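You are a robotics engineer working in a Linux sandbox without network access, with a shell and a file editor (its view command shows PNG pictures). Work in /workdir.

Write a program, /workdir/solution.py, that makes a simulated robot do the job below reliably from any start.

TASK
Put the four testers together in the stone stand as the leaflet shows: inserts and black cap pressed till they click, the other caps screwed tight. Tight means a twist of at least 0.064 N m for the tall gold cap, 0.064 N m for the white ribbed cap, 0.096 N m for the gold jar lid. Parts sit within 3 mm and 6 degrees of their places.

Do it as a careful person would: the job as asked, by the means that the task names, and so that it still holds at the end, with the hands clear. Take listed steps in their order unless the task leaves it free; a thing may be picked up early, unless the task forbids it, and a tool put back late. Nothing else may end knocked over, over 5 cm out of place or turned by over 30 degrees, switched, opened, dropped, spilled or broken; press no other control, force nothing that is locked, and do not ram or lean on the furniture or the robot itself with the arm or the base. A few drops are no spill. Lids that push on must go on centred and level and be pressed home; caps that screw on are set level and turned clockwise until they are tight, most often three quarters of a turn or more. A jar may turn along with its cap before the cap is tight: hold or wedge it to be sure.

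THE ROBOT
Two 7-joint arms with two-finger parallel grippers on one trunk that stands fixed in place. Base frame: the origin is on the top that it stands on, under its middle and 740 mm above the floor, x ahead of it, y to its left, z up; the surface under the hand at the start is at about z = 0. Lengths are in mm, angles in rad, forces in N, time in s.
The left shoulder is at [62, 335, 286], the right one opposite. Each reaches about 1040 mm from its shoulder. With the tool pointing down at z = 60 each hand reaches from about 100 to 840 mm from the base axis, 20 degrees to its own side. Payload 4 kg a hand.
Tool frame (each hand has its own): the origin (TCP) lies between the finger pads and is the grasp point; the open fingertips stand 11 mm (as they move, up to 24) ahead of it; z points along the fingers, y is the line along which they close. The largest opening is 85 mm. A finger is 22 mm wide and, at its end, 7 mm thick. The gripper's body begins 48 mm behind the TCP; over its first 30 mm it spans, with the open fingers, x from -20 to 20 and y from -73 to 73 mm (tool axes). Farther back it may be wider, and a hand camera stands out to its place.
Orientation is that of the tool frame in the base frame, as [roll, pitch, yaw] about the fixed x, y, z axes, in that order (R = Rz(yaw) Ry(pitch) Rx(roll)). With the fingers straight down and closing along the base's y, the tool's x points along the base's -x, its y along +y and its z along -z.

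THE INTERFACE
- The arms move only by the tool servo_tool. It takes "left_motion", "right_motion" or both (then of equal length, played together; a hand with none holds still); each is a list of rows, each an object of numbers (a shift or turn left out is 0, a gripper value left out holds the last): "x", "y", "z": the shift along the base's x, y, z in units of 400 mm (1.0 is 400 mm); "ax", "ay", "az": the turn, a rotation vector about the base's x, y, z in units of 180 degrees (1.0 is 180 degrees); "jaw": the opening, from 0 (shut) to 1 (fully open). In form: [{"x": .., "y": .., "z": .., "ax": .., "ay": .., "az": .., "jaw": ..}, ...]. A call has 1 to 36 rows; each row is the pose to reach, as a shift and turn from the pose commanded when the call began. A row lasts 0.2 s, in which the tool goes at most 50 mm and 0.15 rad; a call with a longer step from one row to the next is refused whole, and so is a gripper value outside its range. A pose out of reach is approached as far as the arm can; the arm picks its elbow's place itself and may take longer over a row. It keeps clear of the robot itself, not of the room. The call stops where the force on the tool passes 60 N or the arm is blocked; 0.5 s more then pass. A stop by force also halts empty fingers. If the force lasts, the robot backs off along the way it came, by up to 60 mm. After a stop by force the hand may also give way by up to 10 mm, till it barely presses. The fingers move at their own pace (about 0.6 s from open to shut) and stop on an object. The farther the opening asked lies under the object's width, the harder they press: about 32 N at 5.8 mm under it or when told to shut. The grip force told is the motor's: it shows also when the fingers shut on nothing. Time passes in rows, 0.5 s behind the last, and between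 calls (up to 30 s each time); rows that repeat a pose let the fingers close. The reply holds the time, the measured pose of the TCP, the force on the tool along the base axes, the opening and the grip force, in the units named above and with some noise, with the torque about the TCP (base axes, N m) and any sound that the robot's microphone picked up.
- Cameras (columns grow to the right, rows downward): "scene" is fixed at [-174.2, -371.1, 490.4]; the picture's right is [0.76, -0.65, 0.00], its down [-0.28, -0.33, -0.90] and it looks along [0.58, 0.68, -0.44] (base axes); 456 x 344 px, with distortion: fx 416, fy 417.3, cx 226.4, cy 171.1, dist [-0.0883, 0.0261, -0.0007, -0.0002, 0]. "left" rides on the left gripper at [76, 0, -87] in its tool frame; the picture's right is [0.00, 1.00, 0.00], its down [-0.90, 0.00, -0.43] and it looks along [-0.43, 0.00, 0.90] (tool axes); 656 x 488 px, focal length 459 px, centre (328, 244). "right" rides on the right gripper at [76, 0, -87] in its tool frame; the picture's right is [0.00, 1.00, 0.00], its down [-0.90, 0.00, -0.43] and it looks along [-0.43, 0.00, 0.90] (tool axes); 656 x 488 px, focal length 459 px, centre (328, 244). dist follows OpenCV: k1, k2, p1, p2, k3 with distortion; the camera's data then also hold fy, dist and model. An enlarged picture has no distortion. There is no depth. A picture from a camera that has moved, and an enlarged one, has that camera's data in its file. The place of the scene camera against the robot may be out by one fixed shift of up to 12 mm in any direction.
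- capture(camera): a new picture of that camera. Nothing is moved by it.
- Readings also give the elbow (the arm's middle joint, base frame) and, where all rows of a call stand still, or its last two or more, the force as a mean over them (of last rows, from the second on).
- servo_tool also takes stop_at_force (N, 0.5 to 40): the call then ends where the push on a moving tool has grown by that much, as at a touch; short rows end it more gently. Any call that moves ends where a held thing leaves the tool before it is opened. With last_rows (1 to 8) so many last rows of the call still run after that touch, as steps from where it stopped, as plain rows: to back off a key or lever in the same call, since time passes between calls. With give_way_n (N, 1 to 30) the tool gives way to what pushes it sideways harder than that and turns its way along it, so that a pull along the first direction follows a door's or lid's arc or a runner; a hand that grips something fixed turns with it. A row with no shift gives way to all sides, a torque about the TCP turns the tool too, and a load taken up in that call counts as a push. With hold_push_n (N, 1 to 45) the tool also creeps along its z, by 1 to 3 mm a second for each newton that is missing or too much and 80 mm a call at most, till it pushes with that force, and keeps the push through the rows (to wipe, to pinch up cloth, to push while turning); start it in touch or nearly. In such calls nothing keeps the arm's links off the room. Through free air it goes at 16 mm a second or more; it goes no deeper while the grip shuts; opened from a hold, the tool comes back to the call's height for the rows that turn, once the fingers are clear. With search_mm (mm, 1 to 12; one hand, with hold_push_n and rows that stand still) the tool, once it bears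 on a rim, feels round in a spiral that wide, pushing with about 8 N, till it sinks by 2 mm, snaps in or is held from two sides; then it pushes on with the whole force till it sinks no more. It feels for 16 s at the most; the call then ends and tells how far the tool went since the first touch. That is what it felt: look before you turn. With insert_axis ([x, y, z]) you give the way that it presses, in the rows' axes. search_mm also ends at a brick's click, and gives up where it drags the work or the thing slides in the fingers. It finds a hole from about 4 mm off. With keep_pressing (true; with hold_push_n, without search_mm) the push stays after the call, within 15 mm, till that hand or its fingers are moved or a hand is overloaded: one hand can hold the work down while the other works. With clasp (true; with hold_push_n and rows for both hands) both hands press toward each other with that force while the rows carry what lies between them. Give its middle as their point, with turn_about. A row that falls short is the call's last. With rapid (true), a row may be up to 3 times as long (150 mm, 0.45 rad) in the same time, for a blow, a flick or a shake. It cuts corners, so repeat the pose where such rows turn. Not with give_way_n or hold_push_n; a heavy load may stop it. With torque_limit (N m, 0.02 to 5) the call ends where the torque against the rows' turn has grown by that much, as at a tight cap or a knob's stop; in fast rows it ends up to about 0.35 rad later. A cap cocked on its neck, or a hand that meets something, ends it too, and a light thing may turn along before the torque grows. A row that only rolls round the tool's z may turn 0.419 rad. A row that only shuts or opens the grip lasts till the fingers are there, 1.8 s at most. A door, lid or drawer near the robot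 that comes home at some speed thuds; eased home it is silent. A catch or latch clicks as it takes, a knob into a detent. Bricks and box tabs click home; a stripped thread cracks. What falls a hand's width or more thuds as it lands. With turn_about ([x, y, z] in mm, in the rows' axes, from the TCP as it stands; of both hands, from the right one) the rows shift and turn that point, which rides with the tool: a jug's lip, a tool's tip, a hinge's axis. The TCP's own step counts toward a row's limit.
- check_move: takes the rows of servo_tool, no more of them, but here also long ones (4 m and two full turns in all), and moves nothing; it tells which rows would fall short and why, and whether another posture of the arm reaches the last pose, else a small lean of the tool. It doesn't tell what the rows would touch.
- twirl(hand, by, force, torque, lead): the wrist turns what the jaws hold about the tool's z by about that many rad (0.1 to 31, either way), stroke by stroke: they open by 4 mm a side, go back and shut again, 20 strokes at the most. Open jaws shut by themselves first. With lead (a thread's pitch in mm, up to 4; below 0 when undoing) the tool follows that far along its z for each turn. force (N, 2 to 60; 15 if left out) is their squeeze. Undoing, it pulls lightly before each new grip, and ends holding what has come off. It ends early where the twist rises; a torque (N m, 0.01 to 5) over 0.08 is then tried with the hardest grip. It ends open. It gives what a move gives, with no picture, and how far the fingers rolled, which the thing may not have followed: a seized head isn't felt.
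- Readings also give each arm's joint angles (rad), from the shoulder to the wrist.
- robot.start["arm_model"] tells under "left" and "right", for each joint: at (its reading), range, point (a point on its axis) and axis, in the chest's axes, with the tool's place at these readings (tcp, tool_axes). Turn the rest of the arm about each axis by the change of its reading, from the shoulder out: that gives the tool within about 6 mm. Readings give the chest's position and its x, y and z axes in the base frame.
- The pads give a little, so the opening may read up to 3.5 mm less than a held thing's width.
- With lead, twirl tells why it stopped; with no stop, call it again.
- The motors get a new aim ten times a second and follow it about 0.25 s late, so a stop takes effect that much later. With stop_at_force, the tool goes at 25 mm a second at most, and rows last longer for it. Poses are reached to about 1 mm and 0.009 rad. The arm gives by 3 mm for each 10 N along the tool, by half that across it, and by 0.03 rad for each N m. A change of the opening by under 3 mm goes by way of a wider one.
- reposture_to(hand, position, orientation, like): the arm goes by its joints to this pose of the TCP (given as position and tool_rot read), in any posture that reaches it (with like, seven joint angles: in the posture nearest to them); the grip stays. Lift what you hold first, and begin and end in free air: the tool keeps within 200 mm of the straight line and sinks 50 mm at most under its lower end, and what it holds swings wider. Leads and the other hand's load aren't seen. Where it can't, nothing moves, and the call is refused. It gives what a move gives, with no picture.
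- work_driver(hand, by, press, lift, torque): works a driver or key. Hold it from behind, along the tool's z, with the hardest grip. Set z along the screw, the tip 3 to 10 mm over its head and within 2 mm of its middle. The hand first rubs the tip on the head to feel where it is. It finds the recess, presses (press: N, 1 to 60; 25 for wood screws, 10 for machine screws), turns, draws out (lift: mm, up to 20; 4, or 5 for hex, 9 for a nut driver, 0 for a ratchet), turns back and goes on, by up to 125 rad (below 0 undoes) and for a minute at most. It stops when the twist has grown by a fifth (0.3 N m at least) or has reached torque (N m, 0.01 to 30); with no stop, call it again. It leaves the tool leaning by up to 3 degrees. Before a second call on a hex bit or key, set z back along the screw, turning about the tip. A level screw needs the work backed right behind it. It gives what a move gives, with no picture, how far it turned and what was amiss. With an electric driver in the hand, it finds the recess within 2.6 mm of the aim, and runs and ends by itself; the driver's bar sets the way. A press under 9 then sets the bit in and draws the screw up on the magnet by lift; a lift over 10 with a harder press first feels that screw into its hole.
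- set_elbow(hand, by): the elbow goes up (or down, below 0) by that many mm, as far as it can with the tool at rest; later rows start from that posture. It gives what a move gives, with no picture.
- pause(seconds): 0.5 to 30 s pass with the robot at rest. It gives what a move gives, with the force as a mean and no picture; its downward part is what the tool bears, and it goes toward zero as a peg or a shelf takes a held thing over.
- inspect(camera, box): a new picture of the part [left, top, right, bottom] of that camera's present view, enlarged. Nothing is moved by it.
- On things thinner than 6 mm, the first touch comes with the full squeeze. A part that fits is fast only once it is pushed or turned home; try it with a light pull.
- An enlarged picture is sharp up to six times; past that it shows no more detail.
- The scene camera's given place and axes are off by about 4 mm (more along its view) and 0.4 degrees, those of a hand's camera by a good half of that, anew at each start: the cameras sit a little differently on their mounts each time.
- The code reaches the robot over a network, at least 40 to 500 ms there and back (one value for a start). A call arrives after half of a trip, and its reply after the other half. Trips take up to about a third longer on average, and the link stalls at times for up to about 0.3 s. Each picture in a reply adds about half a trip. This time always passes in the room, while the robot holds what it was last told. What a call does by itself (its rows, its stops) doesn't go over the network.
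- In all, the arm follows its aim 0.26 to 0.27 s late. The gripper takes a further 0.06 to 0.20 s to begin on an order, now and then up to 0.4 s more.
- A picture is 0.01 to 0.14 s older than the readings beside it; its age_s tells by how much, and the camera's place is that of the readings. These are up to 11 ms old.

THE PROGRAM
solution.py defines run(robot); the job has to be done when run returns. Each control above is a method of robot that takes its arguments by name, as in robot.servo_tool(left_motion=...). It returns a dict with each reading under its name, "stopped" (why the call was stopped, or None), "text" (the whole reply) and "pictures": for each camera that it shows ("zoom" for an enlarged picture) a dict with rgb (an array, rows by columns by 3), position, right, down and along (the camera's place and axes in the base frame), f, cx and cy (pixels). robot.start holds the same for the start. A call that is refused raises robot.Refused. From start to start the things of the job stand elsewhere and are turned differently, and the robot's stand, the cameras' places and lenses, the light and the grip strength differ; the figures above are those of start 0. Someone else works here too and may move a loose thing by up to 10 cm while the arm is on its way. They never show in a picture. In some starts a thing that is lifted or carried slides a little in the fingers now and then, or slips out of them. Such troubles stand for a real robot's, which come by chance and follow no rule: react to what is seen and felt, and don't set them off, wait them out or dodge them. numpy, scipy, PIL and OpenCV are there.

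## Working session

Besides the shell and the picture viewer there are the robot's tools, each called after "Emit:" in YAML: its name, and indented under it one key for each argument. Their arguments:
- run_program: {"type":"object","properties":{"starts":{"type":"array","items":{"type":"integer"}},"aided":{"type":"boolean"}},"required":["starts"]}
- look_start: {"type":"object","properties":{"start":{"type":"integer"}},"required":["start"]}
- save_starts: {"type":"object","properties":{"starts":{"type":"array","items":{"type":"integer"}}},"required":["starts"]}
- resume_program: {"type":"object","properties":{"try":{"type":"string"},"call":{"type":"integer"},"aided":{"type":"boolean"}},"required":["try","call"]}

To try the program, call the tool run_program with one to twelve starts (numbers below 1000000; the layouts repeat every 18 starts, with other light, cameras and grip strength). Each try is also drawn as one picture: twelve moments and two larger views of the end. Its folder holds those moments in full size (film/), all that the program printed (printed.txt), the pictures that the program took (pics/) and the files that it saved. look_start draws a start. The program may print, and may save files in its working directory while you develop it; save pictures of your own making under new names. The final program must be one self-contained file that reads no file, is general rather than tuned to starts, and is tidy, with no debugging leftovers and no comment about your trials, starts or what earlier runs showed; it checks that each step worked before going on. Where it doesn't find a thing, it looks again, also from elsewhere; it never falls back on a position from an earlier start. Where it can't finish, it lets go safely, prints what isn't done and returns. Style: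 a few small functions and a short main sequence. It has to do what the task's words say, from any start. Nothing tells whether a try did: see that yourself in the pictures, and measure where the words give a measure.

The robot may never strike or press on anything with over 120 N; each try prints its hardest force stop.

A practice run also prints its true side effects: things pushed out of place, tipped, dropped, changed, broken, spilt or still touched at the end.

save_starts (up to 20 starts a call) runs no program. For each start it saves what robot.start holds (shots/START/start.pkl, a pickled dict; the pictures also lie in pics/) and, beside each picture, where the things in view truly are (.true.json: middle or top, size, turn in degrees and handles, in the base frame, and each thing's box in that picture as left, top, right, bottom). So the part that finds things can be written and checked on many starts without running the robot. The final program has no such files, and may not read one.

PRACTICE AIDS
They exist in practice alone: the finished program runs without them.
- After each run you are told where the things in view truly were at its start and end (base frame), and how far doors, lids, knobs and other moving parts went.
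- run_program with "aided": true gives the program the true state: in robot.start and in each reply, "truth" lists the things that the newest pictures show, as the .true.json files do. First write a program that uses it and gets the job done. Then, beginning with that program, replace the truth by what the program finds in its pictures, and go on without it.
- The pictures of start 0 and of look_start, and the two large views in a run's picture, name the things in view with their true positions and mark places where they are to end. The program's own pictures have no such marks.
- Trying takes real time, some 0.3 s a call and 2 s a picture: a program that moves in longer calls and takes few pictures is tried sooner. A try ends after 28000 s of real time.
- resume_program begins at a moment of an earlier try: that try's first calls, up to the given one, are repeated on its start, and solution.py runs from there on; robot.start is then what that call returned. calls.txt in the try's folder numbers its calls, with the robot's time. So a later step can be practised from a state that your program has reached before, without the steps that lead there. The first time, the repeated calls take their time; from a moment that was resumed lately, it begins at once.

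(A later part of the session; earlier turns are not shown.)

```bash
cd /workdir; cat src/e_find.py src/f_work.py dev/hook.py dev/exp3.py dev/build.py
```

```text
# ---------------------------------------------------------------- finding things

def overhead(room, point, height):
    """A view of a spot on the table from above."""
    room.face((*point[:2], 0), pose((0, 0, -height), pi / 2) @ inverse(room.arm.lens))
    return room.arm.look()


def survey(room, shift=0.0):
    """Views from above of the table all round the stand."""
    ways = [[(x + shift, y + shift, 0) for y in (-200, -10, 180)[::(-1) ** i]] for i, x in enumerate((-130, 10, 150))]
    views = []
    for point in np.vstack(ways) + room.places[STAND][:3, 3]:
        try:
            views.append(overhead(room, point, 430))
        except Trouble:
            continue
    return views


def calibrate(room):
    """Find how the camera sits on the hand, and the stand's exact place, from views of the pockets from four sides."""
    arm, stand, sights = room.arm, room.places[STAND], []
    centre = apply(stand, (0, 4, 40))
    outward = np.arctan2(*(centre - arm.shoulder)[1::-1])
    for yaw, height in ((-2.3, 150), (-0.75, 70), (0.8, 150), (2.35, 70)):
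        room.face(centre, pose((0, 0, -height)), [outward + yaw])
        for part, y in POCKETS.items():
            point = apply(stand, (0, y, 39))
            if arm.sees(point, part.width / 2 + 4):
                mouth = pocket(part.width / 2)
                sights.append((arm.look(point, part.width / 2 + 12), Shape("pocket", mouth[:1], ((0, mouth[1]),)), y))

    def errors(x):
        rows = [x[:3] / 15, x[3:6] / 1.5, x[6:] / 1000]
        for (view, _, y), pixel in zip(sights, pixels):
            view.camera, point = view.tool @ LENS @ nudge(x[:6]), apply(stand @ pose((*x[6:8], 0), x[8] / 100), (0, y, 39))
            rows.append((view.project(point) - pixel) / view.scale(point))
        return np.concatenate(rows)

    for span in (9, 2):
        pixels = []
        for view, mouth, y in sights:
            where = sweep([view], mouth, stand @ pose((0, y, 0)), span, 0.5)
            pixels.append(view.project(apply(refine([view], mouth, where, (5, 5, 5, 0.01, 0.01, 5)), (0, 0, 39))))
        fit = least_squares(errors, np.zeros(9), loss="soft_l1", f_scale=0.2)
        misfit = np.median(abs(errors(fit.x)[9:]))
        arm.lens, stand = LENS @ nudge(fit.x[:6]), stand @ pose((*fit.x[6:8], 0), fit.x[8] / 100)
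    if misfit > 0.5:
        raise Trouble("the views of the stand don't agree")
    room.places[STAND], arm.sight_error = stand, 0.0
    return fit.x, misfit, len(sights)


def look_at(room, part):
    """Check that a part is where it's thought to be, and correct its place."""
    known = room.places[part]
    view = room.arm.look(middle(part, known), (part.height + part.width) / 2 + 8)
    turns = (-0.05, 0, 0.05) if part.square or known[2, 2] < 0.5 else (0,)
    seen = refine([view], part, sweep([view], part, known, 7, 0.5, turns))
    if match(view, part, seen) < 0.35:
        del room.places[part]
        raise Trouble("it isn't where it should be")
    if norm(middle(part, seen) - middle(part, known)) > room.arm.sight_error:
        room.places[part] = seen
    return room.places[part] @ inverse(known)


# ---------------------------------------------------------------- handling

def close_in(room, part, tool):
    """Look at a part from close by and bring the open fingers round it; tell how far it stood from its known place."""
    arm = room.arm
    room.travel(tool @ BACK)
    arm.grip(part.width + PLAY)
    correction = look_at(room, part)
    arm.move(correction @ tool @ between(pose(), BACK, 0.5), 20)
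    if arm.move(correction @ tool, 5, stop_at_force=5):
        raise Trouble("the fingers met something")
    return correction


def squeeze(arm, part):
    arm.grip(0)
    if abs(arm.opening - part.width) > 2.5:
        raise Trouble("the fingers didn't get hold of it")


def let_go(arm, part):
    arm.grip(part.width + PLAY)
    arm.move(arm.aim @ BACK, 25)


def in_hand(arm, part, held):
    """How a part lies in the fingers now."""
    view = arm.look(middle(part, arm.tool @ held), (part.height + part.width) / 2 + 8)
    return held


def carry(room, step, move):
    """Pick a part up and set it down, on its tester or at a spot on the table."""
    arm, part = room.arm, step.part
    place = move.put @ inverse(move.pick) @ room.places[part]
    place[:3, 3] = move.place[:3, 3]
    close_in(room, part, move.pick)
    squeeze(arm, part)
    held = inverse(arm.tool) @ room.places.pop(part)
    held[1, 3] -= apply(held, (0, 0, part.hold))[1]
    arm.move(raised(arm.aim, 60), 10)
    final = on_tester(room, step, place)
    above = step.meets - step.rests if final else 0
    room.travel(raised(place, above + 25) @ inverse(held))
    held = in_hand(arm, part, held)
    arm.move(raised(place, above + 5) @ inverse(held), 4)
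    arm.lower(above + 8, 6 if final else 3, 3)
    if final and (arm.tool @ held)[2, 3] > step.rests + 2:
        arm.follow([arm.aim] * 3, hold_push_n=9, search_mm=4, insert_axis=[0, 0, -1])
        if (arm.tool @ held)[2, 3] > step.rests + 2.5:
            raise Trouble("it didn't go in")
    room.places[part] = place
    let_go(arm, part)
    look_at(room, part)


def seat(room, step):
    return room.places[STAND] @ pose((0, POCKETS[step.tester], step.rests))


def on_tester(room, step, where):
    return norm(middle(step.part, where) - middle(step.part, seat(room, step))) < 4.5 and where[2, 2] > 0.99


def upper_holds(room, step):
    return room.holds(step.part, room.places[step.part], 24 + step.tester.height - 5)


def press(room, step):
    """Push an insert or cap down till it clicks."""
    arm = room.arm
    tools, cost = upper_holds(room, step)
    close_in(room, step.part, tools.reshape(-1, 4, 4)[cost.argmin()])
    squeeze(arm, step.part)
    arm.lower(14, 22, 1)
    let_go(arm, step.part)


def screw(room, step):
    """Turn a cap clockwise, stroke by stroke, till it's tight."""
    arm, cap = room.arm, step.part
    tools, cost = upper_holds(room, step)
    worth = [(np.sum(1 / np.cumsum(np.roll(cost[lean], -turn)[:11]).clip(1) ** 0.01) - 0.2 * cost[lean].min(), lean, turn)
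             for lean in range(len(LEANS)) for turn in range(24)]
    _, lean, turn = max(worth)
    length = np.isfinite(np.cumsum(np.roll(cost[lean], -turn)[:11])).sum() - 1
    if length < 2:
        raise Trouble("there is no room to turn it")
    start = close_in(room, cap, tools[lean, turn]) @ tools[lean, turn]
    axis, total, stops = room.places[cap][:3, 3], 0.0, 0
    angles = np.linspace(0, length * pi / 12, 2 * length + 2)[1:]
    while stops < 2:
        if total > 16:
            raise Trouble("it doesn't get tight")
        squeeze(arm, cap)
        stopped = arm.follow([raised(turned(start, -angle, axis), -0.4 * angle) for angle in angles], torque_limit=step.twist)
        angle = -difference(start, arm.tool)[1][2]
        total, stops = total + angle, (stops + 1 if angle < 0.4 else 1) * stopped
        start = raised(start, -0.4 * angle * (total < 9))
        arm.grip(cap.width + PLAY)
        arm.follow([turned(start, -back, axis) for back in np.linspace(angle, 0, int(abs(angle) / 0.13) + 2)[1:]])
    arm.move(arm.aim @ BACK, 25)


def do_step(room, step):
    for _ in range(4):
        if step.part not in room.places:
            find(room, step.part)
        if on_tester(room, step, room.places[step.part]):
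            break
        move = room.plan(step.part, seat(room, step))
        with room.other_arm() if move.arm is room.idle else nullcontext():
            carry(room, step, move)
    if step.twist:
        screw(room, step)
    elif step.part is not step.tester:
        press(room, step)


# ======== development hook
import pickle, time as _time
np.set_printoptions(precision=2, suppress=True, linewidth=200)
LOG = open('log.txt', 'w')
def note(*a):
    print(*a, file=LOG); LOG.flush()
class Spy:
    def __init__(s, robot):
        s.r, s.start, s.Refused, s.n, s.shots, s.last = robot, robot.start, robot.Refused, 0, {}, robot.start
        s.side = 'left'
    def __getattr__(s, name):
        def call(**k):
            s.n += 1
            try: r = getattr(s.r, name)(**k)
            except s.r.Refused as e:
                note(f'  #{s.n} {name} REFUSED {e}'); raise
            if 'left_position' in r:
                s.last = r; d = k.get('hand', 'right' if 'right_motion' in k else 'left')
                extra = {a: b for a, b in k.items() if not a.endswith('motion') and a not in ('position', 'orientation', 'like', 'hand')}
                known = ('t', 'text', 'stopped', 'pictures', 'truth', 'chest position', 'chest axes')
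                more = {a: b for a, b in r.items() if a not in known and not a.startswith(('left_', 'right_'))}
                note(f"  #{s.n} {d[0]} {name[:6]} {len(k.get(d+'_motion', []))} t={r['t']} p={r[d+'_position']} F={r[d+'_wrist_force']} Tz={r[d+'_wrist_torque'][2]} yaw={r[d+'_tool_rot'][2]} w={r[d+'_grip_width']} g={r[d+'_finger_force']}", extra or '', (r['stopped'] or '').replace('the force on the tool changed by as much as was asked', 'FORCE').split('; the commanded')[0][:150], {a: b for a, b in more.items() if 'allow' not in a and not a.startswith('stopped')} or '')
            else:
                s.shots[s.n] = (list(r['pictures'].values())[0], {a: b for a, b in s.last.items() if a not in ('pictures', 'text', 'truth')}, r.get('truth'))
            return r
        return call
def show(T):
    return f'{T[:3,3].round(2)} z={T[:3,2].round(3)} yaw={np.degrees(np.arctan2(T[1,0],T[0,0])):.1f}'
def draw(view, shape, where, name):
    im = (np.exp(view.colour) - 15).clip(0, 255).astype(np.uint8)[..., ::-1].copy()
    im = (255 * (im / 255.) ** .7).astype(np.uint8)
    for u in view.project(apply(where, outline(shape, where, view.eye)[0])):
        cv2.circle(im, tuple((u.clip(-999, 1999) * 16).round().astype(int)), 18, (255, 0, 255), -1, cv2.LINE_AA, 4)
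    cv2.imwrite(name.replace(' ', '') + '.jpg', im)
NAMES={'square cream jar':JAR,'square oil bottle':OIL,'square spray bottle':SPRAY,'square roll-on bottle':ROLL_ON,'inner lid':INNER_LID,'red dripper':DRIPPER,'roller ball':BALL,'spray pump':PUMP,'gold jar lid':JAR_LID,'white ribbed cap':WHITE_CAP,'black spray cap':BLACK_CAP,'tall gold cap':GOLD_CAP}
def truth(robot, since=0):
    return {t['name']: t for n, s in robot.shots.items() if n >= since for t in s[2] or ()}
def true_pose(t):
    sh = NAMES[t['name']]; x, y, z = t['centre']; yaw = np.radians(t['yaw'])
    if t['tilt'] > 60:
        return lying(sh, (x, y), yaw - pi / 2)
    return pose((x, y, t['foot_top_z'][0]), yaw)
def tell(robot, part):
    t = {NAMES.get(k): v for k, v in truth(robot, robot.n).items()}.get(part)
    return t and (t['centre'], t['yaw'], t['tilt'], t['foot_top_z'])
def find(room, part):
    robot = room.arm.robot; n = robot.n; survey(room)
    t = {NAMES.get(k): v for k, v in truth(robot, n).items()}.get(part); note('REFOUND', t)
    if t is None: raise Trouble('not found')
    if t['tilt'] > 10 and part is not PUMP: raise Trouble('lying')
    room.places[part] = true_pose(t)
_look_at, _in_hand = look_at, in_hand
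TAGS = {}
def look_at(room, part):
    known = room.places[part]; robot = room.arm.robot
    try: return _look_at(room, part)
    finally:
        w = room.places.get(part); TAGS[robot.n] = ('look', part.name, known, room.arm.lens, room.arm.side)
        note('LOOK', part.name, middle(part, known), None if w is None else middle(part, w) - middle(part, known), tell(robot, part))
def in_hand(arm, part, held):
    r = _in_hand(arm, part, held); TAGS[arm.robot.n] = ('hand', part.name, held, arm.lens, arm.side)
    t = tell(arm.robot, part)
    note('HAND', part.name, t and (t[0] - middle(part, arm.tool @ held)) @ arm.tool[:3, :3], t); return r
def main(robot):
    room = Room(robot); arm = room.arm; P = room.places
    overhead(room, (300, 330), 620); TAGS[robot.n] = ('high',)
    t = truth(robot)['red dripper']; P[STAND] = pose((t['centre'][0] - 125, t['centre'][1] + 13, 0)); P[RACK] = P[STAND] @ pose((125, 35, 0))
    P[Shape('leaf',((0,2,210),(330,2,210)))]=P[STAND]@pose((271,0,0),0,.64)
    P[Shape('cup',((0,24,26),(100,24,26)))]=P[STAND]@pose((-10,-310,0))
    P[Shape('far',((0,300,100),(180,300,100)))]=P[STAND]@pose((0,-450,0))
    P[Shape('near',((0,300,100),(50,300,100)))]=P[STAND]@pose((0,430,0))
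    n = robot.n; survey(room); TAGS.update({k: ('survey',) for k in robot.shots if k > n})
    P.update({NAMES[k]: true_pose(t) for k, t in truth(robot, n).items() if k in NAMES})
    n = robot.n; note('CAL', calibrate(room), show(P[STAND])); TAGS.update({k: ('cal', arm.lens) for k in robot.shots if k > n})
    failed = set()
    for step in STEPS:
        if step.tester in failed: continue
        for attempt in range(3):
            note('STEP', step.part.name, robot.last['t']); clicks = arm.clicks
            try:
                do_step(room, step); note('DONE', step.part.name, arm.clicks - clicks); break
            except Trouble as e:
                note('TROUBLE', step.part.name, e); print('TROUBLE', step.part.name, e)
                for a in (arm, room.idle):
                    if a.aim[2, 3] < 200:
                        try: a.grip(step.part.width + PLAY); a.move(raised(a.aim, 80))
                        except Trouble as e: note('again', e)
                P.pop(step.part, None)
        else: failed.add(step.tester)
    arm.park()
def run(robot):
    spy = Spy(robot)
    try: main(spy)
    finally: pickle.dump((spy.shots, TAGS), open('shots.pkl', 'wb'))
import sys,glob
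src=''.join(open(f).read() for f in sorted(glob.glob('/workdir/src/[a-z]_*.py')))
out=src
for a in sys.argv[1:]:
    if a.startswith('layout='):
        g={}; exec(src,g); exec(open('/workdir/dev/layouts.py').read(),g)
        P=g['layout'](int(a[7:])); names={id(v):k for k,v in g.items() if isinstance(v,g['Shape'])}
        out+='\nLAYOUT={'+','.join(f'{names[id(k)]}:np.array({v.round(5).tolist()})' for k,v in P.items())+'}\n'
    else: out+='\n'+open(f'/workdir/dev/{a}.py').read()
open('/workdir/solution.py','w').write(out.rstrip()+'\n')
compile(out,'s','exec')
```

```bash
cd /workdir/runs; ls 011_start20 | head; grep -n "STEP\|TROUBLE\|DONE\|CAL\|REFOUND" 011_start20/log.txt; grep -n -B12 "TROUBLE" 011_start20/log.txt | cut -c1-260
```

```text
calls.txt
film
film.png
log.txt
pics
printed.txt
shots.pkl
solution.py
25:CAL (array([-0.41,  3.17,  1.6 ,  0.08, -0.13, -0.06,  0.01,  0.01, -0.02]), np.float64(0.02655341632580639), 14) [275.97 529.84   0.  ] z=[0. 0. 1.] yaw=0.0
26:STEP cream jar 86.6
45:DONE cream jar 0
46:STEP oil bottle 124.6
65:DONE oil bottle 0
66:STEP spray bottle 159.6
85:DONE spray bottle 0
86:STEP roll-on bottle 193.2
105:DONE roll-on bottle 0
106:STEP inner lid 223.8
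135:DONE inner lid 1
136:STEP red dripper 277.3
163:DONE red dripper 1
164:STEP spray pump 326.1
178:TROUBLE spray pump the hand didn't get to its place (out of reach)
182:STEP spray pump 368.9
193:REFOUND {'name': 'spray pump', 'centre': [250.0, -140.0, 21.0], 'size': [20.0, 20.0, 71.0], 'yaw': -89.0, 'tilt': 90, 'foot_top_z': [9.0, 33.0]}
200:TROUBLE spray pump the fingers met something
203:STEP spray pump 422.2
214:REFOUND {'name': 'spray pump', 'centre': [250.0, -140.0, 21.0], 'size': [20.0, 20.0, 71.0], 'yaw': -89.0, 'tilt': 90, 'foot_top_z': [9.0, 33.0]}
221:TROUBLE spray pump the fingers met something
224:STEP roller ball 474.4
252:DONE roller ball 1
253:STEP gold jar lid 533.0
299:DONE gold jar lid 0
300:STEP white ribbed cap 627.1
345:DONE white ribbed cap 0
346:STEP tall gold cap 723.2
390:DONE tall gold cap 0
166-  #176 l servo_ 3 t=338.6 p=[376.0, 444.8, 121.3] F=[0.1, -0.5, 0.5] Tz=-0.02 yaw=-1.506 w=22.7 g=0.1   
167-  #177 l servo_ 1 t=339.8 p=[375.9, 444.8, 121.5] F=[-0.5, -0.7, -1.0] Tz=0.0 yaw=-1.506 w=30.1 g=0.1   
168-LOOK spray pump [348. 438.  10.] [ 0.05 -0.62 -0.  ] ([348.0, 438.0, 10.0], -175.0, 90, [0.0, 20.0])
169-  #179 l servo_ 3 t=342.0 p=[364.6, 448.0, 76.0] F=[-0.1, 0.3, -0.2] Tz=0.02 yaw=-1.515 w=30.1 g=0.2   
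170-  #180 l servo_ 10 t=344.9 p=[351.9, 449.6, 31.0] F=[1.1, -0.5, 0.9] Tz=0.01 yaw=-1.515 w=30.1 g=0.1 {'stop_at_force': 5}  
171-  #181 l servo_ 1 t=346.3 p=[352.6, 450.2, 31.0] F=[0.6, 0.0, -0.6] Tz=0.03 yaw=-1.515 w=19.2 g=34.4   
172-  #182 l servo_ 7 t=348.5 p=[352.1, 450.6, 91.9] F=[0.9, 0.1, 0.1] Tz=0.01 yaw=-1.515 w=19.2 g=34.9   
173-  #183 l servo_ 5 t=350.4 p=[351.0, 451.2, 248.2] F=[-0.1, -0.3, -0.3] Tz=-0.02 yaw=-1.515 w=19.2 g=35.1   
174-  #184 l repost 0 t=359.7 p=[237.7, -139.7, 249.4] F=[-0.8, 0.6, 0.3] Tz=-0.01 yaw=0.007 w=19.2 g=34.4   
175-  #185 l servo_ 8 t=362.2 p=[239.1, -139.8, 56.3] F=[0.1, 0.2, -0.4] Tz=0.0 yaw=0.009 w=19.2 g=35.0   
176-HAND spray pump [-0.44 -0.83  0.61] ([251.0, -139.0, 34.0], -89.0, 90, [22.0, 46.0])
177-  #187 l servo_ 5 t=364.8 p=[238.2, -140.3, 43.0] F=[-0.9, 4.8, 14.3] Tz=-0.04 yaw=0.007 w=19.2 g=35.2   
178:TROUBLE spray pump the hand didn't get to its place (out of reach)
--
188-  #199 l repost 0 t=388.8 p=[266.7, 500.0, 321.0] F=[0.2, 0.0, 0.6] Tz=0.01 yaw=0.787 w=30.0 g=0.0   
189-  #201 l repost 0 t=392.2 p=[302.4, 329.3, 321.3] F=[-0.5, -0.2, -1.0] Tz=-0.03 yaw=-0.002 w=30.0 g=0.1   
190-  #203 l repost 0 t=394.7 p=[398.6, 329.4, 320.5] F=[0.6, -0.3, 0.7] Tz=-0.01 yaw=0.0 w=30.0 g=0.1   
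191-  #205 l repost 0 t=397.7 p=[400.3, 508.9, 320.6] F=[-0.7, 0.4, 0.2] Tz=0.0 yaw=0.393 w=30.0 g=0.1   
192-  #207 l repost 0 t=400.9 p=[407.1, 689.0, 320.7] F=[-0.7, -0.2, 0.1] Tz=0.01 yaw=0.784 w=30.0 g=0.1   
193-REFOUND {'name': 'spray pump', 'centre': [250.0, -140.0, 21.0], 'size': [20.0, 20.0, 71.0], 'yaw': -89.0, 'tilt': 90, 'foot_top_z': [9.0, 33.0]}
194-  #209 l repost 0 t=410.7 p=[154.1, -141.5, 320.1] F=[-0.8, 0.0, 0.1] Tz=0.02 yaw=0.019 w=30.0 g=0.1   
195-  #210 l servo_ 10 t=413.6 p=[152.5, -142.0, 94.9] F=[0.0, -0.4, 0.2] Tz=-0.01 yaw=0.017 w=30.0 g=0.0   
196-  #211 l servo_ 1 t=414.7 p=[152.5, -142.0, 94.9] F=[0.2, -0.1, 0.2] Tz=0.01 yaw=0.019 w=30.0 g=0.0   
197-LOOK spray pump [ 250. -140.   10.] [6.05 0.42 0.  ] ([250.0, -140.0, 21.0], -89.0, 90, [9.0, 33.0])
198-  #213 l servo_ 3 t=416.9 p=[192.5, -140.7, 59.0] F=[0.2, 0.1, -0.5] Tz=-0.05 yaw=0.019 w=30.0 g=0.1   
199-  #214 l servo_ 10 t=419.5 p=[217.2, -140.2, 36.2] F=[0.3, 0.4, 0.9] Tz=0.0 yaw=0.019 w=30.0 g=0.1 {'stop_at_force': 5} stopped in row 9 (left hand): FORCE 
200:TROUBLE spray pump the fingers met something
--
209-  #226 l repost 0 t=443.0 p=[275.7, 493.9, 320.6] F=[-0.5, -0.3, 0.2] Tz=0.02 yaw=1.176 w=30.0 g=0.1   
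210-  #228 l repost 0 t=446.1 p=[302.2, 335.7, 321.8] F=[-0.2, 0.2, -0.2] Tz=-0.01 yaw=0.391 w=30.0 g=0.1   
211-  #230 l repost 0 t=448.6 p=[400.8, 318.5, 320.7] F=[-0.1, -0.3, 0.5] Tz=0.03 yaw=0.394 w=30.0 g=0.0   
212-  #232 l repost 0 t=451.5 p=[416.0, 493.7, 320.5] F=[0.4, -0.8, 0.3] Tz=-0.02 yaw=1.177 w=30.0 g=0.1   
213-  #234 l repost 0 t=454.7 p=[437.1, 684.3, 320.4] F=[0.1, -0.3, -0.3] Tz=0.03 yaw=1.958 w=30.0 g=0.0   
214-REFOUND {'name': 'spray pump', 'centre': [250.0, -140.0, 21.0], 'size': [20.0, 20.0, 71.0], 'yaw': -89.0, 'tilt': 90, 'foot_top_z': [9.0, 33.0]}
215-  #236 l repost 0 t=462.7 p=[153.2, -141.8, 319.5] F=[0.9, -0.2, 1.6] Tz=-0.02 yaw=0.016 w=30.0 g=0.1   
216-  #237 l servo_ 10 t=465.6 p=[151.9, -141.9, 92.8] F=[0.3, 0.8, 0.4] Tz=0.02 yaw=0.016 w=30.0 g=0.1   
217-  #238 l servo_ 1 t=466.6 p=[151.9, -141.9, 92.8] F=[0.0, -0.2, 0.4] Tz=0.01 yaw=0.016 w=30.0 g=0.0   
218-LOOK spray pump [ 250. -140.   10.] [6.07 0.23 0.  ] ([250.0, -140.0, 21.0], -89.0, 90, [9.0, 33.0])
219-  #240 l servo_ 3 t=469.1 p=[192.0, -139.8, 59.8] F=[-0.9, 1.0, 0.2] Tz=-0.02 yaw=0.009 w=30.0 g=0.0   
220-  #241 l servo_ 10 t=471.8 p=[217.5, -139.9, 36.6] F=[0.4, 0.7, 0.6] Tz=0.03 yaw=0.009 w=30.0 g=0.1 {'stop_at_force': 5} stopped in row 9 (left hand): FORCE 
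221:TROUBLE spray pump the fingers met something
```

```bash
cd /workdir/runs; grep -n -B12 "TROUBLE" 011_start21/log.txt | cut -c1-260;  grep -n -B8 "TROUBLE" 011_start29/log.txt | cut -c1-260
```

```text
32-LOOK cream jar [ 78.  656.   18.5] [-0.06  0.19  0.  ] ([78.0, 656.0, 19.0], -49.0, 0, [0.0, 37.0])
33-  #55 l servo_ 3 t=82.9 p=[91.2, 666.7, 87.9] F=[0.7, -0.6, -0.4] Tz=-0.01 yaw=0.718 w=52.3 g=0.0   
34-  #56 l servo_ 10 t=85.5 p=[81.1, 658.8, 43.2] F=[-0.7, 0.1, 0.3] Tz=0.01 yaw=0.718 w=52.3 g=0.1 {'stop_at_force': 5}  
35-  #57 l servo_ 1 t=87.3 p=[81.2, 658.8, 43.3] F=[-0.2, -0.3, 0.6] Tz=0.02 yaw=0.718 w=42.1 g=25.9   
36-  #58 l servo_ 6 t=89.0 p=[81.2, 659.6, 102.9] F=[0.5, 0.1, -0.5] Tz=-0.03 yaw=0.718 w=42.1 g=25.8   
37-  #59 l servo_ 3 t=90.2 p=[80.3, 659.1, 190.0] F=[0.7, -0.2, -1.0] Tz=0.04 yaw=0.718 w=42.1 g=26.2   
38-  #60 l repost 0 t=93.7 p=[230.1, 400.1, 189.7] F=[0.6, 0.2, -0.9] Tz=0.01 yaw=-0.004 w=42.1 g=25.8   
39-  #61 l servo_ 4 t=95.1 p=[229.7, 400.1, 107.5] F=[0.5, 0.0, -1.5] Tz=0.0 yaw=-0.002 w=42.1 g=25.8   
40-HAND cream jar [2.52 0.06 3.14] ([227.0, 400.0, 79.0], -90.0, 8, [57.0, 100.0])
41-  #63 l servo_ 6 t=97.0 p=[230.3, 399.7, 87.8] F=[0.6, -0.1, -0.6] Tz=0.0 yaw=-0.002 w=42.1 g=25.5   
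42-  #64 l servo_ 9 t=98.3 p=[229.7, 399.7, 84.1] F=[-0.4, 0.5, -0.3] Tz=-0.02 yaw=-0.002 w=42.1 g=25.9 {'stop_at_force': 6} stopped in row 4 (left hand): FORCE 
43-  #65 l servo_ 3 t=112.1 p=[223.1, 400.7, 79.7] F=[0.9, -0.9, 1.0] Tz=0.03 yaw=-0.007 w=42.1 g=25.7 {'hold_push_n': 9, 'search_mm': 4, 'insert_axis': [0, 0, -1]} stopped in row 3 (left hand): it sank and bears again, or is held from two sides {'the left too
44:TROUBLE cream jar it didn't go in
--
49-  #69 l repost 0 t=118.5 p=[204.2, 282.5, 320.1] F=[0.3, 0.2, 0.3] Tz=-0.01 yaw=-0.003 w=52.1 g=0.0   
50-  #70 l servo_ 1 t=119.3 p=[204.7, 283.3, 306.4] F=[-0.5, 0.4, 0.3] Tz=0.0 yaw=-0.002 w=52.1 g=0.1   
51-  #72 l servo_ 1 t=120.3 p=[204.3, 282.1, 320.2] F=[0.6, 0.1, 0.1] Tz=0.04 yaw=-0.002 w=52.1 g=0.1   
52-  #73 l repost 0 t=123.9 p=[88.0, 482.0, 324.9] F=[-0.2, 0.7, -0.3] Tz=0.01 yaw=1.962 w=52.1 g=0.0   
53-  #75 l repost 0 t=125.9 p=[105.2, 630.2, 323.6] F=[0.0, 0.5, 0.5] Tz=0.02 yaw=1.96 w=52.1 g=0.0   
54-  #77 l repost 0 t=127.8 p=[233.4, 628.7, 324.0] F=[0.3, 0.2, -0.3] Tz=-0.02 yaw=1.567 w=52.1 g=0.1   
55-  #79 l repost 0 t=129.6 p=[238.8, 483.7, 325.0] F=[-0.3, -0.7, 0.4] Tz=-0.06 yaw=1.176 w=52.1 g=0.0   
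56-  #81 l repost 0 t=132.8 p=[250.1, 282.7, 324.5] F=[-0.4, -0.6, -0.4] Tz=-0.01 yaw=-0.003 w=52.1 g=0.0   
57-  #83 l repost 0 t=134.7 p=[344.9, 282.9, 323.9] F=[-0.3, 0.7, 0.3] Tz=-0.03 yaw=-0.005 w=52.1 g=0.0   
58-  #85 l repost 0 t=136.9 p=[351.9, 449.9, 324.0] F=[-0.7, 1.0, 0.3] Tz=0.01 yaw=0.782 w=52.1 g=0.0   
59-  #87 l repost 0 t=139.2 p=[372.6, 629.5, 323.8] F=[0.1, 0.5, 0.0] Tz=-0.02 yaw=1.567 w=52.1 g=0.0   
60-REFOUND {'name': 'square cream jar', 'centre': [223.0, 400.0, 49.0], 'size': [42.0, 42.0, 37.0], 'yaw': -90.0, 'tilt': 24, 'foot_top_z': [24.0, 74.0]}
61:TROUBLE cream jar lying
--
63-  #89 l repost 0 t=143.4 p=[196.8, 241.2, 320.0] F=[-0.9, -0.3, -0.5] Tz=-0.01 yaw=-0.395 w=52.1 g=0.1   
64-  #90 l servo_ 1 t=144.2 p=[197.1, 241.2, 306.1] F=[0.1, 0.0, -0.5] Tz=0.04 yaw=-0.396 w=52.1 g=0.0   
65-  #92 l servo_ 1 t=145.2 p=[196.8, 241.4, 319.5] F=[-0.4, 0.0, 0.5] Tz=0.0 yaw=-0.396 w=52.1 g=0.0   
66-  #93 l repost 0 t=149.4 p=[87.9, 482.1, 325.5] F=[-0.8, 0.3, -0.5] Tz=0.01 yaw=1.962 w=52.1 g=0.1   
67-  #95 l repost 0 t=151.4 p=[104.8, 630.0, 323.3] F=[-0.5, -0.5, -1.0] Tz=0.0 yaw=1.96 w=52.1 g=0.2   
68-  #97 l repost 0 t=153.3 p=[233.7, 628.5, 323.3] F=[0.3, 0.1, 0.6] Tz=0.04 yaw=1.569 w=52.1 g=0.1   
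69-  #99 l repost 0 t=155.1 p=[238.6, 483.8, 325.1] F=[-0.2, -1.1, 1.2] Tz=0.0 yaw=1.177 w=52.1 g=0.1   
70-  #101 l repost 0 t=158.2 p=[249.9, 282.8, 324.7] F=[-0.4, 0.1, -0.1] Tz=-0.01 yaw=-0.007 w=52.1 g=0.1   
71-  #103 l repost 0 t=160.1 p=[344.4, 282.8, 324.1] F=[-0.5, -0.6, 0.5] Tz=0.01 yaw=-0.005 w=52.1 g=0.1   
72-  #105 l repost 0 t=162.3 p=[352.2, 450.4, 324.1] F=[0.2, 0.2, 0.0] Tz=-0.03 yaw=0.782 w=52.1 g=0.1   
73-  #107 l repost 0 t=164.7 p=[373.2, 629.1, 323.6] F=[0.1, 0.5, -0.4] Tz=-0.05 yaw=1.565 w=52.1 g=0.1   
74-REFOUND {'name': 'square cream jar', 'centre': [223.0, 400.0, 49.0], 'size': [42.0, 42.0, 37.0], 'yaw': -90.0, 'tilt': 24, 'foot_top_z': [24.0, 74.0]}
75:TROUBLE cream jar lying
--
188-  #212 l servo_ 10 t=319.9 p=[312.7, 700.6, 28.0] F=[-0.7, -0.5, 0.1] Tz=0.02 yaw=-0.778 w=30.3 g=0.0 {'stop_at_force': 5}  
189-  #213 l servo_ 1 t=321.1 p=[312.7, 700.6, 27.9] F=[-0.1, 0.0, -0.4] Tz=0.0 yaw=-0.778 w=19.3 g=26.4   
190-  #214 l servo_ 7 t=323.1 p=[312.9, 701.0, 88.1] F=[0.5, 0.1, -0.3] Tz=-0.04 yaw=-0.778 w=19.3 g=25.6   
191-  #215 l servo_ 3 t=324.4 p=[313.5, 700.8, 190.9] F=[0.4, 0.2, 0.4] Tz=-0.01 yaw=-0.78 w=19.3 g=25.4   
192-  #216 l repost 0 t=332.9 p=[225.7, 530.0, 190.3] F=[0.1, 0.8, -0.9] Tz=0.03 yaw=1.568 w=19.3 g=25.8   
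193-  #217 l servo_ 1 t=333.7 p=[225.1, 529.4, 179.1] F=[0.2, 0.5, 0.2] Tz=-0.01 yaw=1.568 w=19.3 g=25.3   
194-HAND spray pump [ 0.19 -0.1  -0.39] ([225.0, 512.0, 152.0], 18.0, 1, [116.0, 188.0])
195-  #219 l servo_ 6 t=335.7 p=[225.6, 529.8, 158.8] F=[0.9, 0.0, 0.2] Tz=0.01 yaw=1.566 w=19.3 g=26.0   
196-  #220 l servo_ 21 t=340.7 p=[225.7, 530.0, 102.8] F=[-0.2, 0.0, 2.0] Tz=0.0 yaw=1.568 w=19.3 g=25.8 {'stop_at_force': 6} stopped in row 21 (left hand): FORCE 
197-  #221 l servo_ 1 t=341.7 p=[225.7, 530.0, 102.8] F=[-0.2, -0.5, 0.2] Tz=-0.07 yaw=1.568 w=30.6 g=0.2   
198-  #222 l servo_ 4 t=343.1 p=[225.3, 607.6, 156.6] F=[0.2, -0.1, -0.3] Tz=0.0 yaw=1.567 w=30.6 g=0.1   
199-LOOK spray pump [225.82 512.04  74.15] None ([226.0, 512.0, 74.0], 17.0, 0, [39.0, 110.0])
200:TROUBLE spray pump it isn't where it should be
--
214-  #244 l repost 0 t=372.2 p=[373.1, 629.2, 324.2] F=[-0.5, -0.1, -0.1] Tz=-0.02 yaw=1.569 w=30.6 g=0.0   
215-REFOUND {'name': 'spray pump', 'centre': [226.0, 512.0, 74.0], 'size': [20.0, 20.0, 71.0], 'yaw': 17.0, 'tilt': 0, 'foot_top_z': [39.0, 110.0]}
216-  #246 l repost 0 t=376.7 p=[233.5, 526.1, 320.1] F=[0.1, 0.1, -0.1] Tz=-0.06 yaw=1.082 w=30.6 g=0.1   
217-  #247 l servo_ 5 t=378.3 p=[233.2, 525.5, 204.6] F=[-0.3, 1.1, 0.0] Tz=0.02 yaw=1.084 w=30.6 g=0.1   
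218-  #248 l servo_ 1 t=379.1 p=[233.2, 525.5, 204.7] F=[-0.2, 0.2, 0.8] Tz=0.02 yaw=1.084 w=30.6 g=0.0   
219-LOOK spray pump [226.   512.    74.65] [ 0.05  0.94 -0.  ] ([226.0, 512.0, 74.0], 17.0, 0, [39.0, 110.0])
220-  #250 l servo_ 3 t=380.5 p=[229.6, 521.4, 158.4] F=[0.0, -0.5, 0.3] Tz=-0.05 yaw=1.084 w=30.6 g=0.1   
221-  #251 l servo_ 10 t=383.1 p=[227.5, 514.7, 111.3] F=[0.4, 0.3, -0.5] Tz=0.0 yaw=1.084 w=30.6 g=0.0 {'stop_at_force': 5}  
222-  #252 l servo_ 1 t=384.3 p=[227.4, 514.8, 111.2] F=[-0.3, -0.2, 1.0] Tz=-0.02 yaw=1.084 w=18.7 g=26.0   
223-  #253 l servo_ 15 t=387.9 p=[228.1, 515.8, 104.8] F=[-1.6, -1.7, 18.4] Tz=0.02 yaw=1.084 w=18.7 g=26.0 {'stop_at_force': 22}  {'heard': 'snap'}
224-  #254 l servo_ 1 t=389.5 p=[228.2, 515.8, 105.0] F=[-0.6, -0.1, -0.6] Tz=-0.01 yaw=1.084 w=30.4 g=0.0   
225-  #255 l servo_ 4 t=390.9 p=[232.8, 525.7, 191.6] F=[-0.3, 0.4, 0.3] Tz=0.01 yaw=1.082 w=30.4 g=0.2   
226:TROUBLE spray pump the hand didn't get to its place (out of reach)
--
342-  #372 l servo_ 1 t=585.6 p=[225.8, 514.7, 117.1] F=[-0.5, -1.0, 0.9] Tz=0.01 yaw=1.567 w=35.6 g=0.1   
343-  #373 l servo_ 4 t=587.0 p=[225.1, 526.7, 211.4] F=[0.4, 0.3, 0.2] Tz=0.0 yaw=1.567 w=35.6 g=0.1   
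344-LOOK black cap [225.82 512.04  97.3 ] [-0.19 -0.03 -0.  ] ([226.0, 512.0, 97.0], 45.0, 0, [82.0, 113.0])
345-  #375 l repost 0 t=588.9 p=[229.8, 527.0, 210.9] F=[-0.3, 0.2, 0.1] Tz=0.0 yaw=1.311 w=35.6 g=0.0   
346-  #376 l servo_ 1 t=589.7 p=[229.6, 527.0, 210.9] F=[-0.2, -0.4, 0.2] Tz=-0.01 yaw=1.313 w=35.6 g=0.1   
347-LOOK black cap [225.62 512.01  97.3 ] [ 0.34  0.02 -0.  ] ([226.0, 512.0, 97.0], 45.0, 0, [82.0, 113.0])
348-  #378 l servo_ 3 t=591.1 p=[227.8, 521.0, 163.8] F=[-0.2, 0.2, -0.4] Tz=-0.01 yaw=1.313 w=35.6 g=0.1   
349-  #379 l servo_ 10 t=593.7 p=[226.1, 514.2, 117.6] F=[0.0, -0.3, 0.0] Tz=0.0 yaw=1.313 w=35.6 g=0.0 {'stop_at_force': 5}  
350-  #380 l servo_ 1 t=594.9 p=[226.1, 514.3, 117.5] F=[-0.1, -0.3, -0.4] Tz=0.0 yaw=1.313 w=24.9 g=25.9   
351-  #381 l servo_ 15 t=598.5 p=[227.1, 515.0, 110.5] F=[-1.1, -1.1, 20.6] Tz=0.03 yaw=1.313 w=24.9 g=25.6 {'stop_at_force': 22}  {'heard': 'snap'}
352-  #382 l servo_ 1 t=600.5 p=[227.0, 515.0, 110.7] F=[-0.3, 0.3, 0.6] Tz=0.02 yaw=1.313 w=35.0 g=0.0   
353-  #383 l servo_ 4 t=601.9 p=[230.7, 527.5, 198.5] F=[0.4, 0.9, 0.1] Tz=0.03 yaw=1.313 w=35.5 g=0.0   
354:TROUBLE black cap the hand didn't get to its place (out of reach)
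354-  #356 l servo_ 1 t=633.5 p=[279.5, 247.5, 211.1] F=[0.0, -0.2, -0.3] Tz=0.03 yaw=-1.311 w=34.8 g=0.0   
355-LOOK black cap [275.63 262.29  97.3 ] [ 0.15  0.23 -0.  ] ([276.0, 262.0, 97.0], 15.0, 0, [82.0, 113.0])
356-  #358 l servo_ 3 t=635.0 p=[277.3, 254.2, 164.4] F=[-0.3, -0.2, -0.6] Tz=0.01 yaw=-1.311 w=34.8 g=0.0   
357-  #359 l servo_ 10 t=637.6 p=[276.3, 259.8, 116.9] F=[-0.4, -0.2, -0.5] Tz=0.02 yaw=-1.311 w=34.8 g=0.1 {'stop_at_force': 5}  
358-  #360 l servo_ 1 t=638.6 p=[276.3, 259.8, 117.0] F=[0.7, -0.2, 0.5] Tz=0.03 yaw=-1.311 w=24.8 g=27.2   
359-  #361 l servo_ 15 t=642.3 p=[277.0, 258.8, 110.4] F=[-2.3, 1.7, 22.3] Tz=0.02 yaw=-1.311 w=24.8 g=26.5 {'stop_at_force': 22}  {'heard': 'snap'}
360-  #362 l servo_ 1 t=644.4 p=[277.2, 258.7, 110.6] F=[-0.1, -0.6, -0.6] Tz=0.05 yaw=-1.311 w=34.6 g=0.1   
361-  #363 l servo_ 4 t=645.9 p=[278.8, 248.1, 196.9] F=[-0.6, -0.6, -0.5] Tz=0.0 yaw=-1.311 w=34.6 g=0.0   
362:TROUBLE black cap the hand didn't get to its place (out of reach)
```

```bash
cd /workdir/runs; for s in 20 21 29; do echo == $s; grep "^HAND" 011_start$s/log.txt | cut -c1-160; done; for s in 20 21 29; do echo == $s; grep "^LOOK" 011_start$s/log.txt | cut -c1-160 | awk 'NR%1==0' | head -60 | grep -v "\[-\?0\.[0-5][0-9]* *-\?0\.[0-5][0-9]* *-\?0\. *\]" | head -20; done
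```

```text
== 20
HAND cream jar [-0.48 -0.24  0.17] ([274.0, 449.0, 84.0], 0.0, 0, [65.0, 102.0])
HAND oil bottle [ 0.34 -0.23 -0.65] ([276.0, 505.0, 91.0], -90.0, 0, [65.0, 116.0])
HAND spray bottle [ 0.55  0.42 -0.48] ([276.0, 563.0, 99.0], -90.0, 0, [66.0, 133.0])
HAND roll-on bottle [-0.05  0.37 -0.59] ([276.0, 619.0, 96.0], -180.0, 0, [64.0, 127.0])
HAND inner lid [ 0.83 -0.06 -0.95] ([275.0, 449.0, 93.0], -15.0, 1, [86.0, 100.0])
HAND red dripper [-0.5   0.28 -0.4 ] ([276.0, 505.0, 110.0], -45.0, 0, [100.0, 120.0])
HAND spray pump [-0.44 -0.83  0.61] ([251.0, -139.0, 34.0], -89.0, 90, [22.0, 46.0])
HAND roller ball [ 0.04 -0.27 -0.75] ([276.0, 618.0, 122.0], 30.0, 0, [111.0, 133.0])
HAND gold jar lid [ 0.01 -0.18 -0.57] ([276.0, 451.0, 96.0], -105.0, 0, [86.0, 107.0])
HAND white ribbed cap [ 0.16  0.16 -4.11] ([276.0, 506.0, 127.0], -15.0, 1, [113.0, 140.0])
HAND tall gold cap [-0.33  0.41  0.35] ([277.0, 618.0, 137.0], 135.0, 0, [123.0, 152.0])
== 21
HAND cream jar [2.52 0.06 3.14] ([227.0, 400.0, 79.0], -90.0, 8, [57.0, 100.0])
HAND oil bottle [1.28 0.07 0.05] ([227.0, 456.0, 90.0], -91.0, 0, [65.0, 116.0])
HAND spray bottle [ 0.46  0.09 -0.27] ([226.0, 512.0, 99.0], 180.0, 0, [65.0, 132.0])
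HAND roll-on bottle [ 0.02 -0.14  0.5 ] ([226.0, 568.0, 96.0], -1.0, 0, [64.0, 127.0])
HAND red dripper [-0.14  0.32  0.53] ([226.0, 455.0, 110.0], -60.0, 1, [100.0, 121.0])
HAND spray pump [-0.56 -0.15 -0.03] ([330.0, 680.0, 35.0], -135.0, 90, [25.0, 45.0])
HAND spray pump [ 0.19 -0.1  -0.39] ([225.0, 512.0, 152.0], 18.0, 1, [116.0, 188.0])
HAND roller ball [-0.12 -0.1   0.15] ([226.0, 568.0, 122.0], 0.0, 0, [112.0, 133.0])
HAND white ribbed cap [-0.69 -0.31  0.01] ([225.0, 455.0, 123.0], 46.0, 0, [110.0, 137.0])
HAND black cap [-0.48 -0.42  0.58] ([225.0, 511.0, 149.0], 45.0, 0, [134.0, 165.0])
HAND tall gold cap [-0.32 -0.38 -0.27] ([225.0, 568.0, 138.0], -60.0, 0, [123.0, 152.0])
== 29
HAND cream jar [ 0.51 -0.24 -0.4 ] ([275.0, 152.0, 84.0], 0.0, 0, [65.0, 102.0])
HAND oil bottle [ 0.21  0.14 -0.89] ([276.0, 204.0, 92.0], 0.0, 0, [66.0, 117.0])
HAND spray bottle [ 0.88 -0.07 -0.36] ([275.0, 260.0, 98.0], -90.0, 0, [65.0, 132.0])
HAND roll-on bottle [ 1.54  0.14 -0.52] ([277.0, 319.0, 97.0], 0.0, 0, [65.0, 128.0])
HAND inner lid [-0.08  0.48 -0.85] ([276.0, 150.0, 95.0], 105.0, 0, [88.0, 102.0])
HAND red dripper [-0.37 -0.47  0.6 ] ([276.0, 207.0, 110.0], -120.0, 0, [100.0, 120.0])
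HAND spray pump [-0.45 -0.    0.13] ([150.0, -20.0, 36.0], 135.0, 90, [23.0, 48.0])
HAND spray pump [-0.19  0.15  0.95] ([275.0, 261.0, 151.0], 15.0, 0, [115.0, 186.0])
HAND roller ball [-0.93  0.16 -0.12] ([276.0, 317.0, 123.0], -90.0, 0, [112.0, 133.0])
HAND gold jar lid [ 0.38 -0.15 -0.76] ([276.0, 150.0, 99.0], -135.0, 0, [88.0, 109.0])
HAND white ribbed cap [ 0.04 -0.3  -0.23] ([275.0, 207.0, 122.0], 59.0, 0, [108.0, 135.0])
HAND black cap [ 0.05  0.29 -0.01] ([276.0, 262.0, 149.0], 15.0, 1, [134.0, 165.0])
HAND tall gold cap [ 0.   -0.21 -0.71] ([276.0, 318.0, 137.0], -120.0, 0, [122.0, 151.0])
== 20
LOOK cream jar [276.04 449.84  42.5 ] [ 0.86 -0.38 -0.  ] ([276.0, 450.0, 43.0], 0.0, 0, [24.0, 61.0])
LOOK oil bottle [430.  772.   25.5] [-0.33 -0.84 -0.  ] ([430.0, 772.0, 26.0], -124.0, 0, [0.0, 51.0])
LOOK spray bottle [332.  746.   33.5] [ 0.59 -1.01  0.  ] ([332.0, 746.0, 34.0], -97.0, 0, [0.0, 67.0])
LOOK spray bottle [275.95 561.84  57.5 ] [-0.   -0.46 -0.  ] ([276.0, 562.0, 58.0], -90.0, 0, [24.0, 91.0])
LOOK roll-on bottle [145.  640.   31.5] [ 0.11 -1.28 -0.  ] ([145.0, 640.0, 32.0], -174.0, 0, [0.0, 63.0])
LOOK roll-on bottle [275.9  617.84  55.5 ] [-0.01 -0.85  0.  ] ([276.0, 618.0, 56.0], -180.0, 0, [24.0, 87.0])
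LOOK red dripper [275.99 505.84  79.2 ] [ 0.45  0.24 -0.  ] ([276.0, 506.0, 78.0], -45.0, 0, [68.0, 88.0])
LOOK spray pump [348. 438.  10.] [ 0.05 -0.62 -0.  ] ([348.0, 438.0, 10.0], -175.0, 90, [0.0, 20.0])
LOOK spray pump [ 250. -140.   10.] [6.05 0.42 0.  ] ([250.0, -140.0, 21.0], -89.0, 90, [9.0, 33.0])
LOOK spray pump [ 250. -140.   10.] [6.07 0.23 0.  ] ([250.0, -140.0, 21.0], -89.0, 90, [9.0, 33.0])
LOOK roller ball [401.   613.    53.75] [ 0.01 -0.03  0.  ] ([401.0, 613.0, 54.0], -90.0, 0, [43.0, 64.0])
LOOK roller ball [275.9  617.84  91.75] [-0.12  0.86 -0.  ] ([276.0, 618.0, 91.0], 30.0, 0, [80.0, 101.0])
LOOK gold jar lid [201.  359.   10.5] [ 0.79 -0.11 -0.  ] ([201.0, 359.0, 11.0], -180.0, 0, [0.0, 21.0])
LOOK gold jar lid [276.04 449.84  66.2 ] [ 0.46 -0.39 -0.  ] ([276.0, 450.0, 66.0], -105.0, 0, [56.0, 77.0])
LOOK tall gold cap [276.39 618.39  94.6 ] [ 0.23 -0.11  0.  ] ([276.0, 618.0, 95.0], 135.0, 0, [80.0, 109.0])
== 21
LOOK oil bottle [300.  454.   25.5] [-0.82  0.09  0.  ] ([300.0, 454.0, 26.0], -90.0, 0, [0.0, 51.0])
LOOK spray bottle [225.82 512.04  57.5 ] [ 0.17 -0.37  0.  ] ([226.0, 512.0, 58.0], 180.0, 0, [24.0, 91.0])
LOOK red dripper [225.86 456.04  79.2 ] [ 0.21  0.87 -0.  ] ([226.0, 456.0, 78.0], -60.0, 0, [68.0, 88.0])
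LOOK spray pump [332. 242.  10.] [ 0.36  0.47 -0.  ] ([332.0, 242.0, 10.0], -78.0, 90, [0.0, 20.0])
LOOK spray pump [330. 680.  10.] [2.59 1.53 0.  ] ([332.0, 681.0, 9.0], -135.0, 90, [-2.0, 21.0])
LOOK spray pump [225.82 512.04  74.15] None ([226.0, 512.0, 74.0], 17.0, 0, [39.0, 110.0])
LOOK spray pump [226.   512.    74.65] [ 0.05  0.94 -0.  ] ([226.0, 512.0, 74.0], 17.0, 0, [39.0, 110.0])
LOOK spray pump [226.   512.    72.65] [ 0.28  0.57 -0.  ] ([226.0, 512.0, 73.0], 17.0, 0, [37.0, 108.0])
LOOK roller ball [225.62 568.37  91.75] [-0.   0.4 -0. ] ([226.0, 568.0, 91.0], 0.0, 0, [80.0, 101.0])
LOOK white ribbed cap [225.86 456.04  81.8 ] [-0.    0.18  0.  ] ([226.0, 456.0, 82.0], 46.0, 0, [68.0, 95.0])
LOOK white ribbed cap [225.86 456.22  81.8 ] [ 0.15 -0.33  0.  ] ([226.0, 456.0, 82.0], 46.0, 0, [68.0, 95.0])
LOOK black cap [225.62 512.01  97.3 ] [ 0.34  0.02 -0.  ] ([226.0, 512.0, 97.0], 45.0, 0, [82.0, 113.0])
LOOK black cap [226.  512.   96.5] [ 0.06  1.02 -0.  ] ([226.0, 512.0, 96.0], 44.0, 0, [81.0, 112.0])
LOOK tall gold cap [225.47 568.23  94.6 ] [ 0.37  0.15 -0.  ] ([226.0, 568.0, 95.0], -60.0, 0, [80.0, 109.0])
== 29
LOOK cream jar [275.95 150.08  42.5 ] [ 0.94  0.35 -0.  ] ([276.0, 150.0, 43.0], 0.0, 0, [24.0, 61.0])
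LOOK oil bottle [180.  190.   25.5] [-0.77  0.42  0.  ] ([180.0, 190.0, 26.0], 78.0, 0, [0.0, 51.0])
LOOK oil bottle [275.96 206.08  49.5 ] [-0.49  0.92 -0.  ] ([276.0, 206.0, 50.0], 0.0, 0, [24.0, 75.0])
LOOK spray bottle [275.98 262.08  57.5 ] [-0.46  1.18  0.  ] ([276.0, 262.0, 58.0], -90.0, 0, [24.0, 91.0])
LOOK roll-on bottle [275.99 318.08  55.5 ] [-1.18  0.1   0.  ] ([276.0, 318.0, 56.0], 0.0, 0, [24.0, 87.0])
LOOK inner lid [275.5  150.54  65.05] [ 0.24 -0.05 -0.  ] ([276.0, 150.0, 65.0], 105.0, 0, [58.0, 72.0])
LOOK red dripper [401.  217.   53.2] [ 0.01 -0.02 -0.  ] ([401.0, 217.0, 53.0], -90.0, 0, [43.0, 63.0])
LOOK red dripper [275.96 206.08  79.2 ] [ 0.44  0.04 -0.  ] ([276.0, 206.0, 78.0], -120.0, 0, [68.0, 88.0])
LOOK spray pump [177. 252.  10.] [0. 0. 0.] ([177.0, 252.0, 10.0], -73.0, 90, [0.0, 20.0])
LOOK spray pump [150. -20.  10.] [0. 0. 0.] ([150.0, -19.0, 9.0], 135.0, 90, [-2.0, 21.0])
LOOK spray pump [150. -20.  10.] [-0.23  0.98 -0.  ] ([150.0, -19.0, 9.0], 135.0, 90, [-2.0, 21.0])
LOOK spray pump [275.68 262.42  74.15] [ 0.05 -0.6  -0.  ] ([276.0, 262.0, 74.0], 15.0, 0, [39.0, 110.0])
LOOK roller ball [401.   313.    53.75] [ 0.1   0.05 -0.  ] ([401.0, 313.0, 54.0], -90.0, 0, [43.0, 64.0])
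LOOK roller ball [275.99 318.08  91.75] [ 0.94 -0.34 -0.  ] ([276.0, 318.0, 91.0], -90.0, 0, [80.0, 101.0])
LOOK gold jar lid [275.95 150.08  66.2 ] [ 0.27 -0.   -0.  ] ([276.0, 150.0, 66.0], -135.0, 0, [56.0, 77.0])
LOOK white ribbed cap [ 85.  135.   13.5] [-0.47  0.6   0.  ] ([85.0, 135.0, 14.0], 89.0, 0, [0.0, 27.0])
LOOK white ribbed cap [275.76 205.89  81.8 ] [ 0.17 -0.62  0.  ] ([276.0, 206.0, 82.0], 59.0, 0, [68.0, 95.0])
LOOK black cap [451.  164.   15.5] [ 0.36 -0.04 -0.  ] ([451.0, 164.0, 16.0], 45.0, 0, [0.0, 31.0])
LOOK black cap [275.63 262.29  97.3 ] [ 0.15  0.23 -0.  ] ([276.0, 262.0, 97.0], 15.0, 0, [82.0, 113.0])
LOOK black cap [276.  262.   96.5] [ 0.17 -0.5  -0.  ] ([276.0, 262.0, 96.0], 15.0, 0, [81.0, 112.0])
```

```bash
cd /workdir/runs; cat dev/mont.py 2>/dev/null; cat ../dev/mont.py; ls 011_start21/pics | head -20; ls 011_start21/pics | wc -l; python3 -c "
import pickle
s,t=pickle.load(open('011_start21/shots.pkl','rb'))
print([(k,v[0],v[1] if len(v)>1 and isinstance(v[1],str) else '') for k,v in t.items() if v[0]=='hand'])
print(s[62][0].keys())
"
```

```text
import sys,glob,re
from PIL import Image, ImageDraw
def mont(files,out,cols=3,size=(656,488)):
    rows=(len(files)+cols-1)//cols
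    W=Image.new('RGB',(size[0]*cols,size[1]*rows))
    for i,f in enumerate(files):
        im=Image.open(f).convert('RGB').resize(size,Image.LANCZOS)
        ImageDraw.Draw(im).text((4,4),f.split('/')[-1],fill=(255,255,0))
        W.paste(im,(size[0]*(i%cols),size[1]*(i//cols)))
    W.save(out)
if __name__=='__main__':
    cols=int(sys.argv[2]); w=int(sys.argv[3])
    files=[f for a in sys.argv[4:] for f in sorted(glob.glob(a),key=lambda f:[int(x) for x in re.findall(r'\d+',f)])]
    mont(files,sys.argv[1],cols,(w,int(w*488/656)))
000_left.json
000_left.png
000_right.json
000_right.png
000_scene.json
000_scene.png
006_left.json
006_left.png
010_left.json
010_left.png
014_left.json
014_left.png
017_left.json
017_left.png
019_left.json
019_left.png
022_left.json
022_left.png
024_left.json
024_left.png
224
[(62, 'hand', 'cream jar'), (120, 'hand', 'oil bottle'), (138, 'hand', 'spray bottle'), (156, 'hand', 'roll-on bottle'), (174, 'hand', 'red dripper'), (200, 'hand', 'spray pump'), (218, 'hand', 'spray pump'), (299, 'hand', 'roller ball'), (325, 'hand', 'white ribbed cap'), (369, 'hand', 'black cap'), (427, 'hand', 'tall gold cap')]
dict_keys(['position', 'right', 'down', 'along', 'f', 'cx', 'cy', 'age_s', 'rgb'])
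```

```bash
cd /workdir; python3 - <<'E'
import pickle,cv2,numpy as np
ims=[]
for s in (21,29):
    sh,t=pickle.load(open(f'runs/011_start{s}/shots.pkl','rb'))
    for k,v in t.items():
        if v[0]=='hand' and (s==21 or v[1] in('cream jar','inner lid','gold jar lid','spray pump')):
            im=sh[k][0]['rgb'][...,::-1].copy(); im=cv2.resize(im,(480,357),interpolation=cv2.INTER_AREA)
            cv2.putText(im,f'{s} {k} {v[1]}',(4,16),0,.5,(0,255,255),1); ims.append(im)
ims=ims[:16]
cv2.imwrite('tmp/m.png',np.vstack([np.hstack(ims[i:i+4]) for i in range(0,16,4)]))
E
```

```text
(no output)
```

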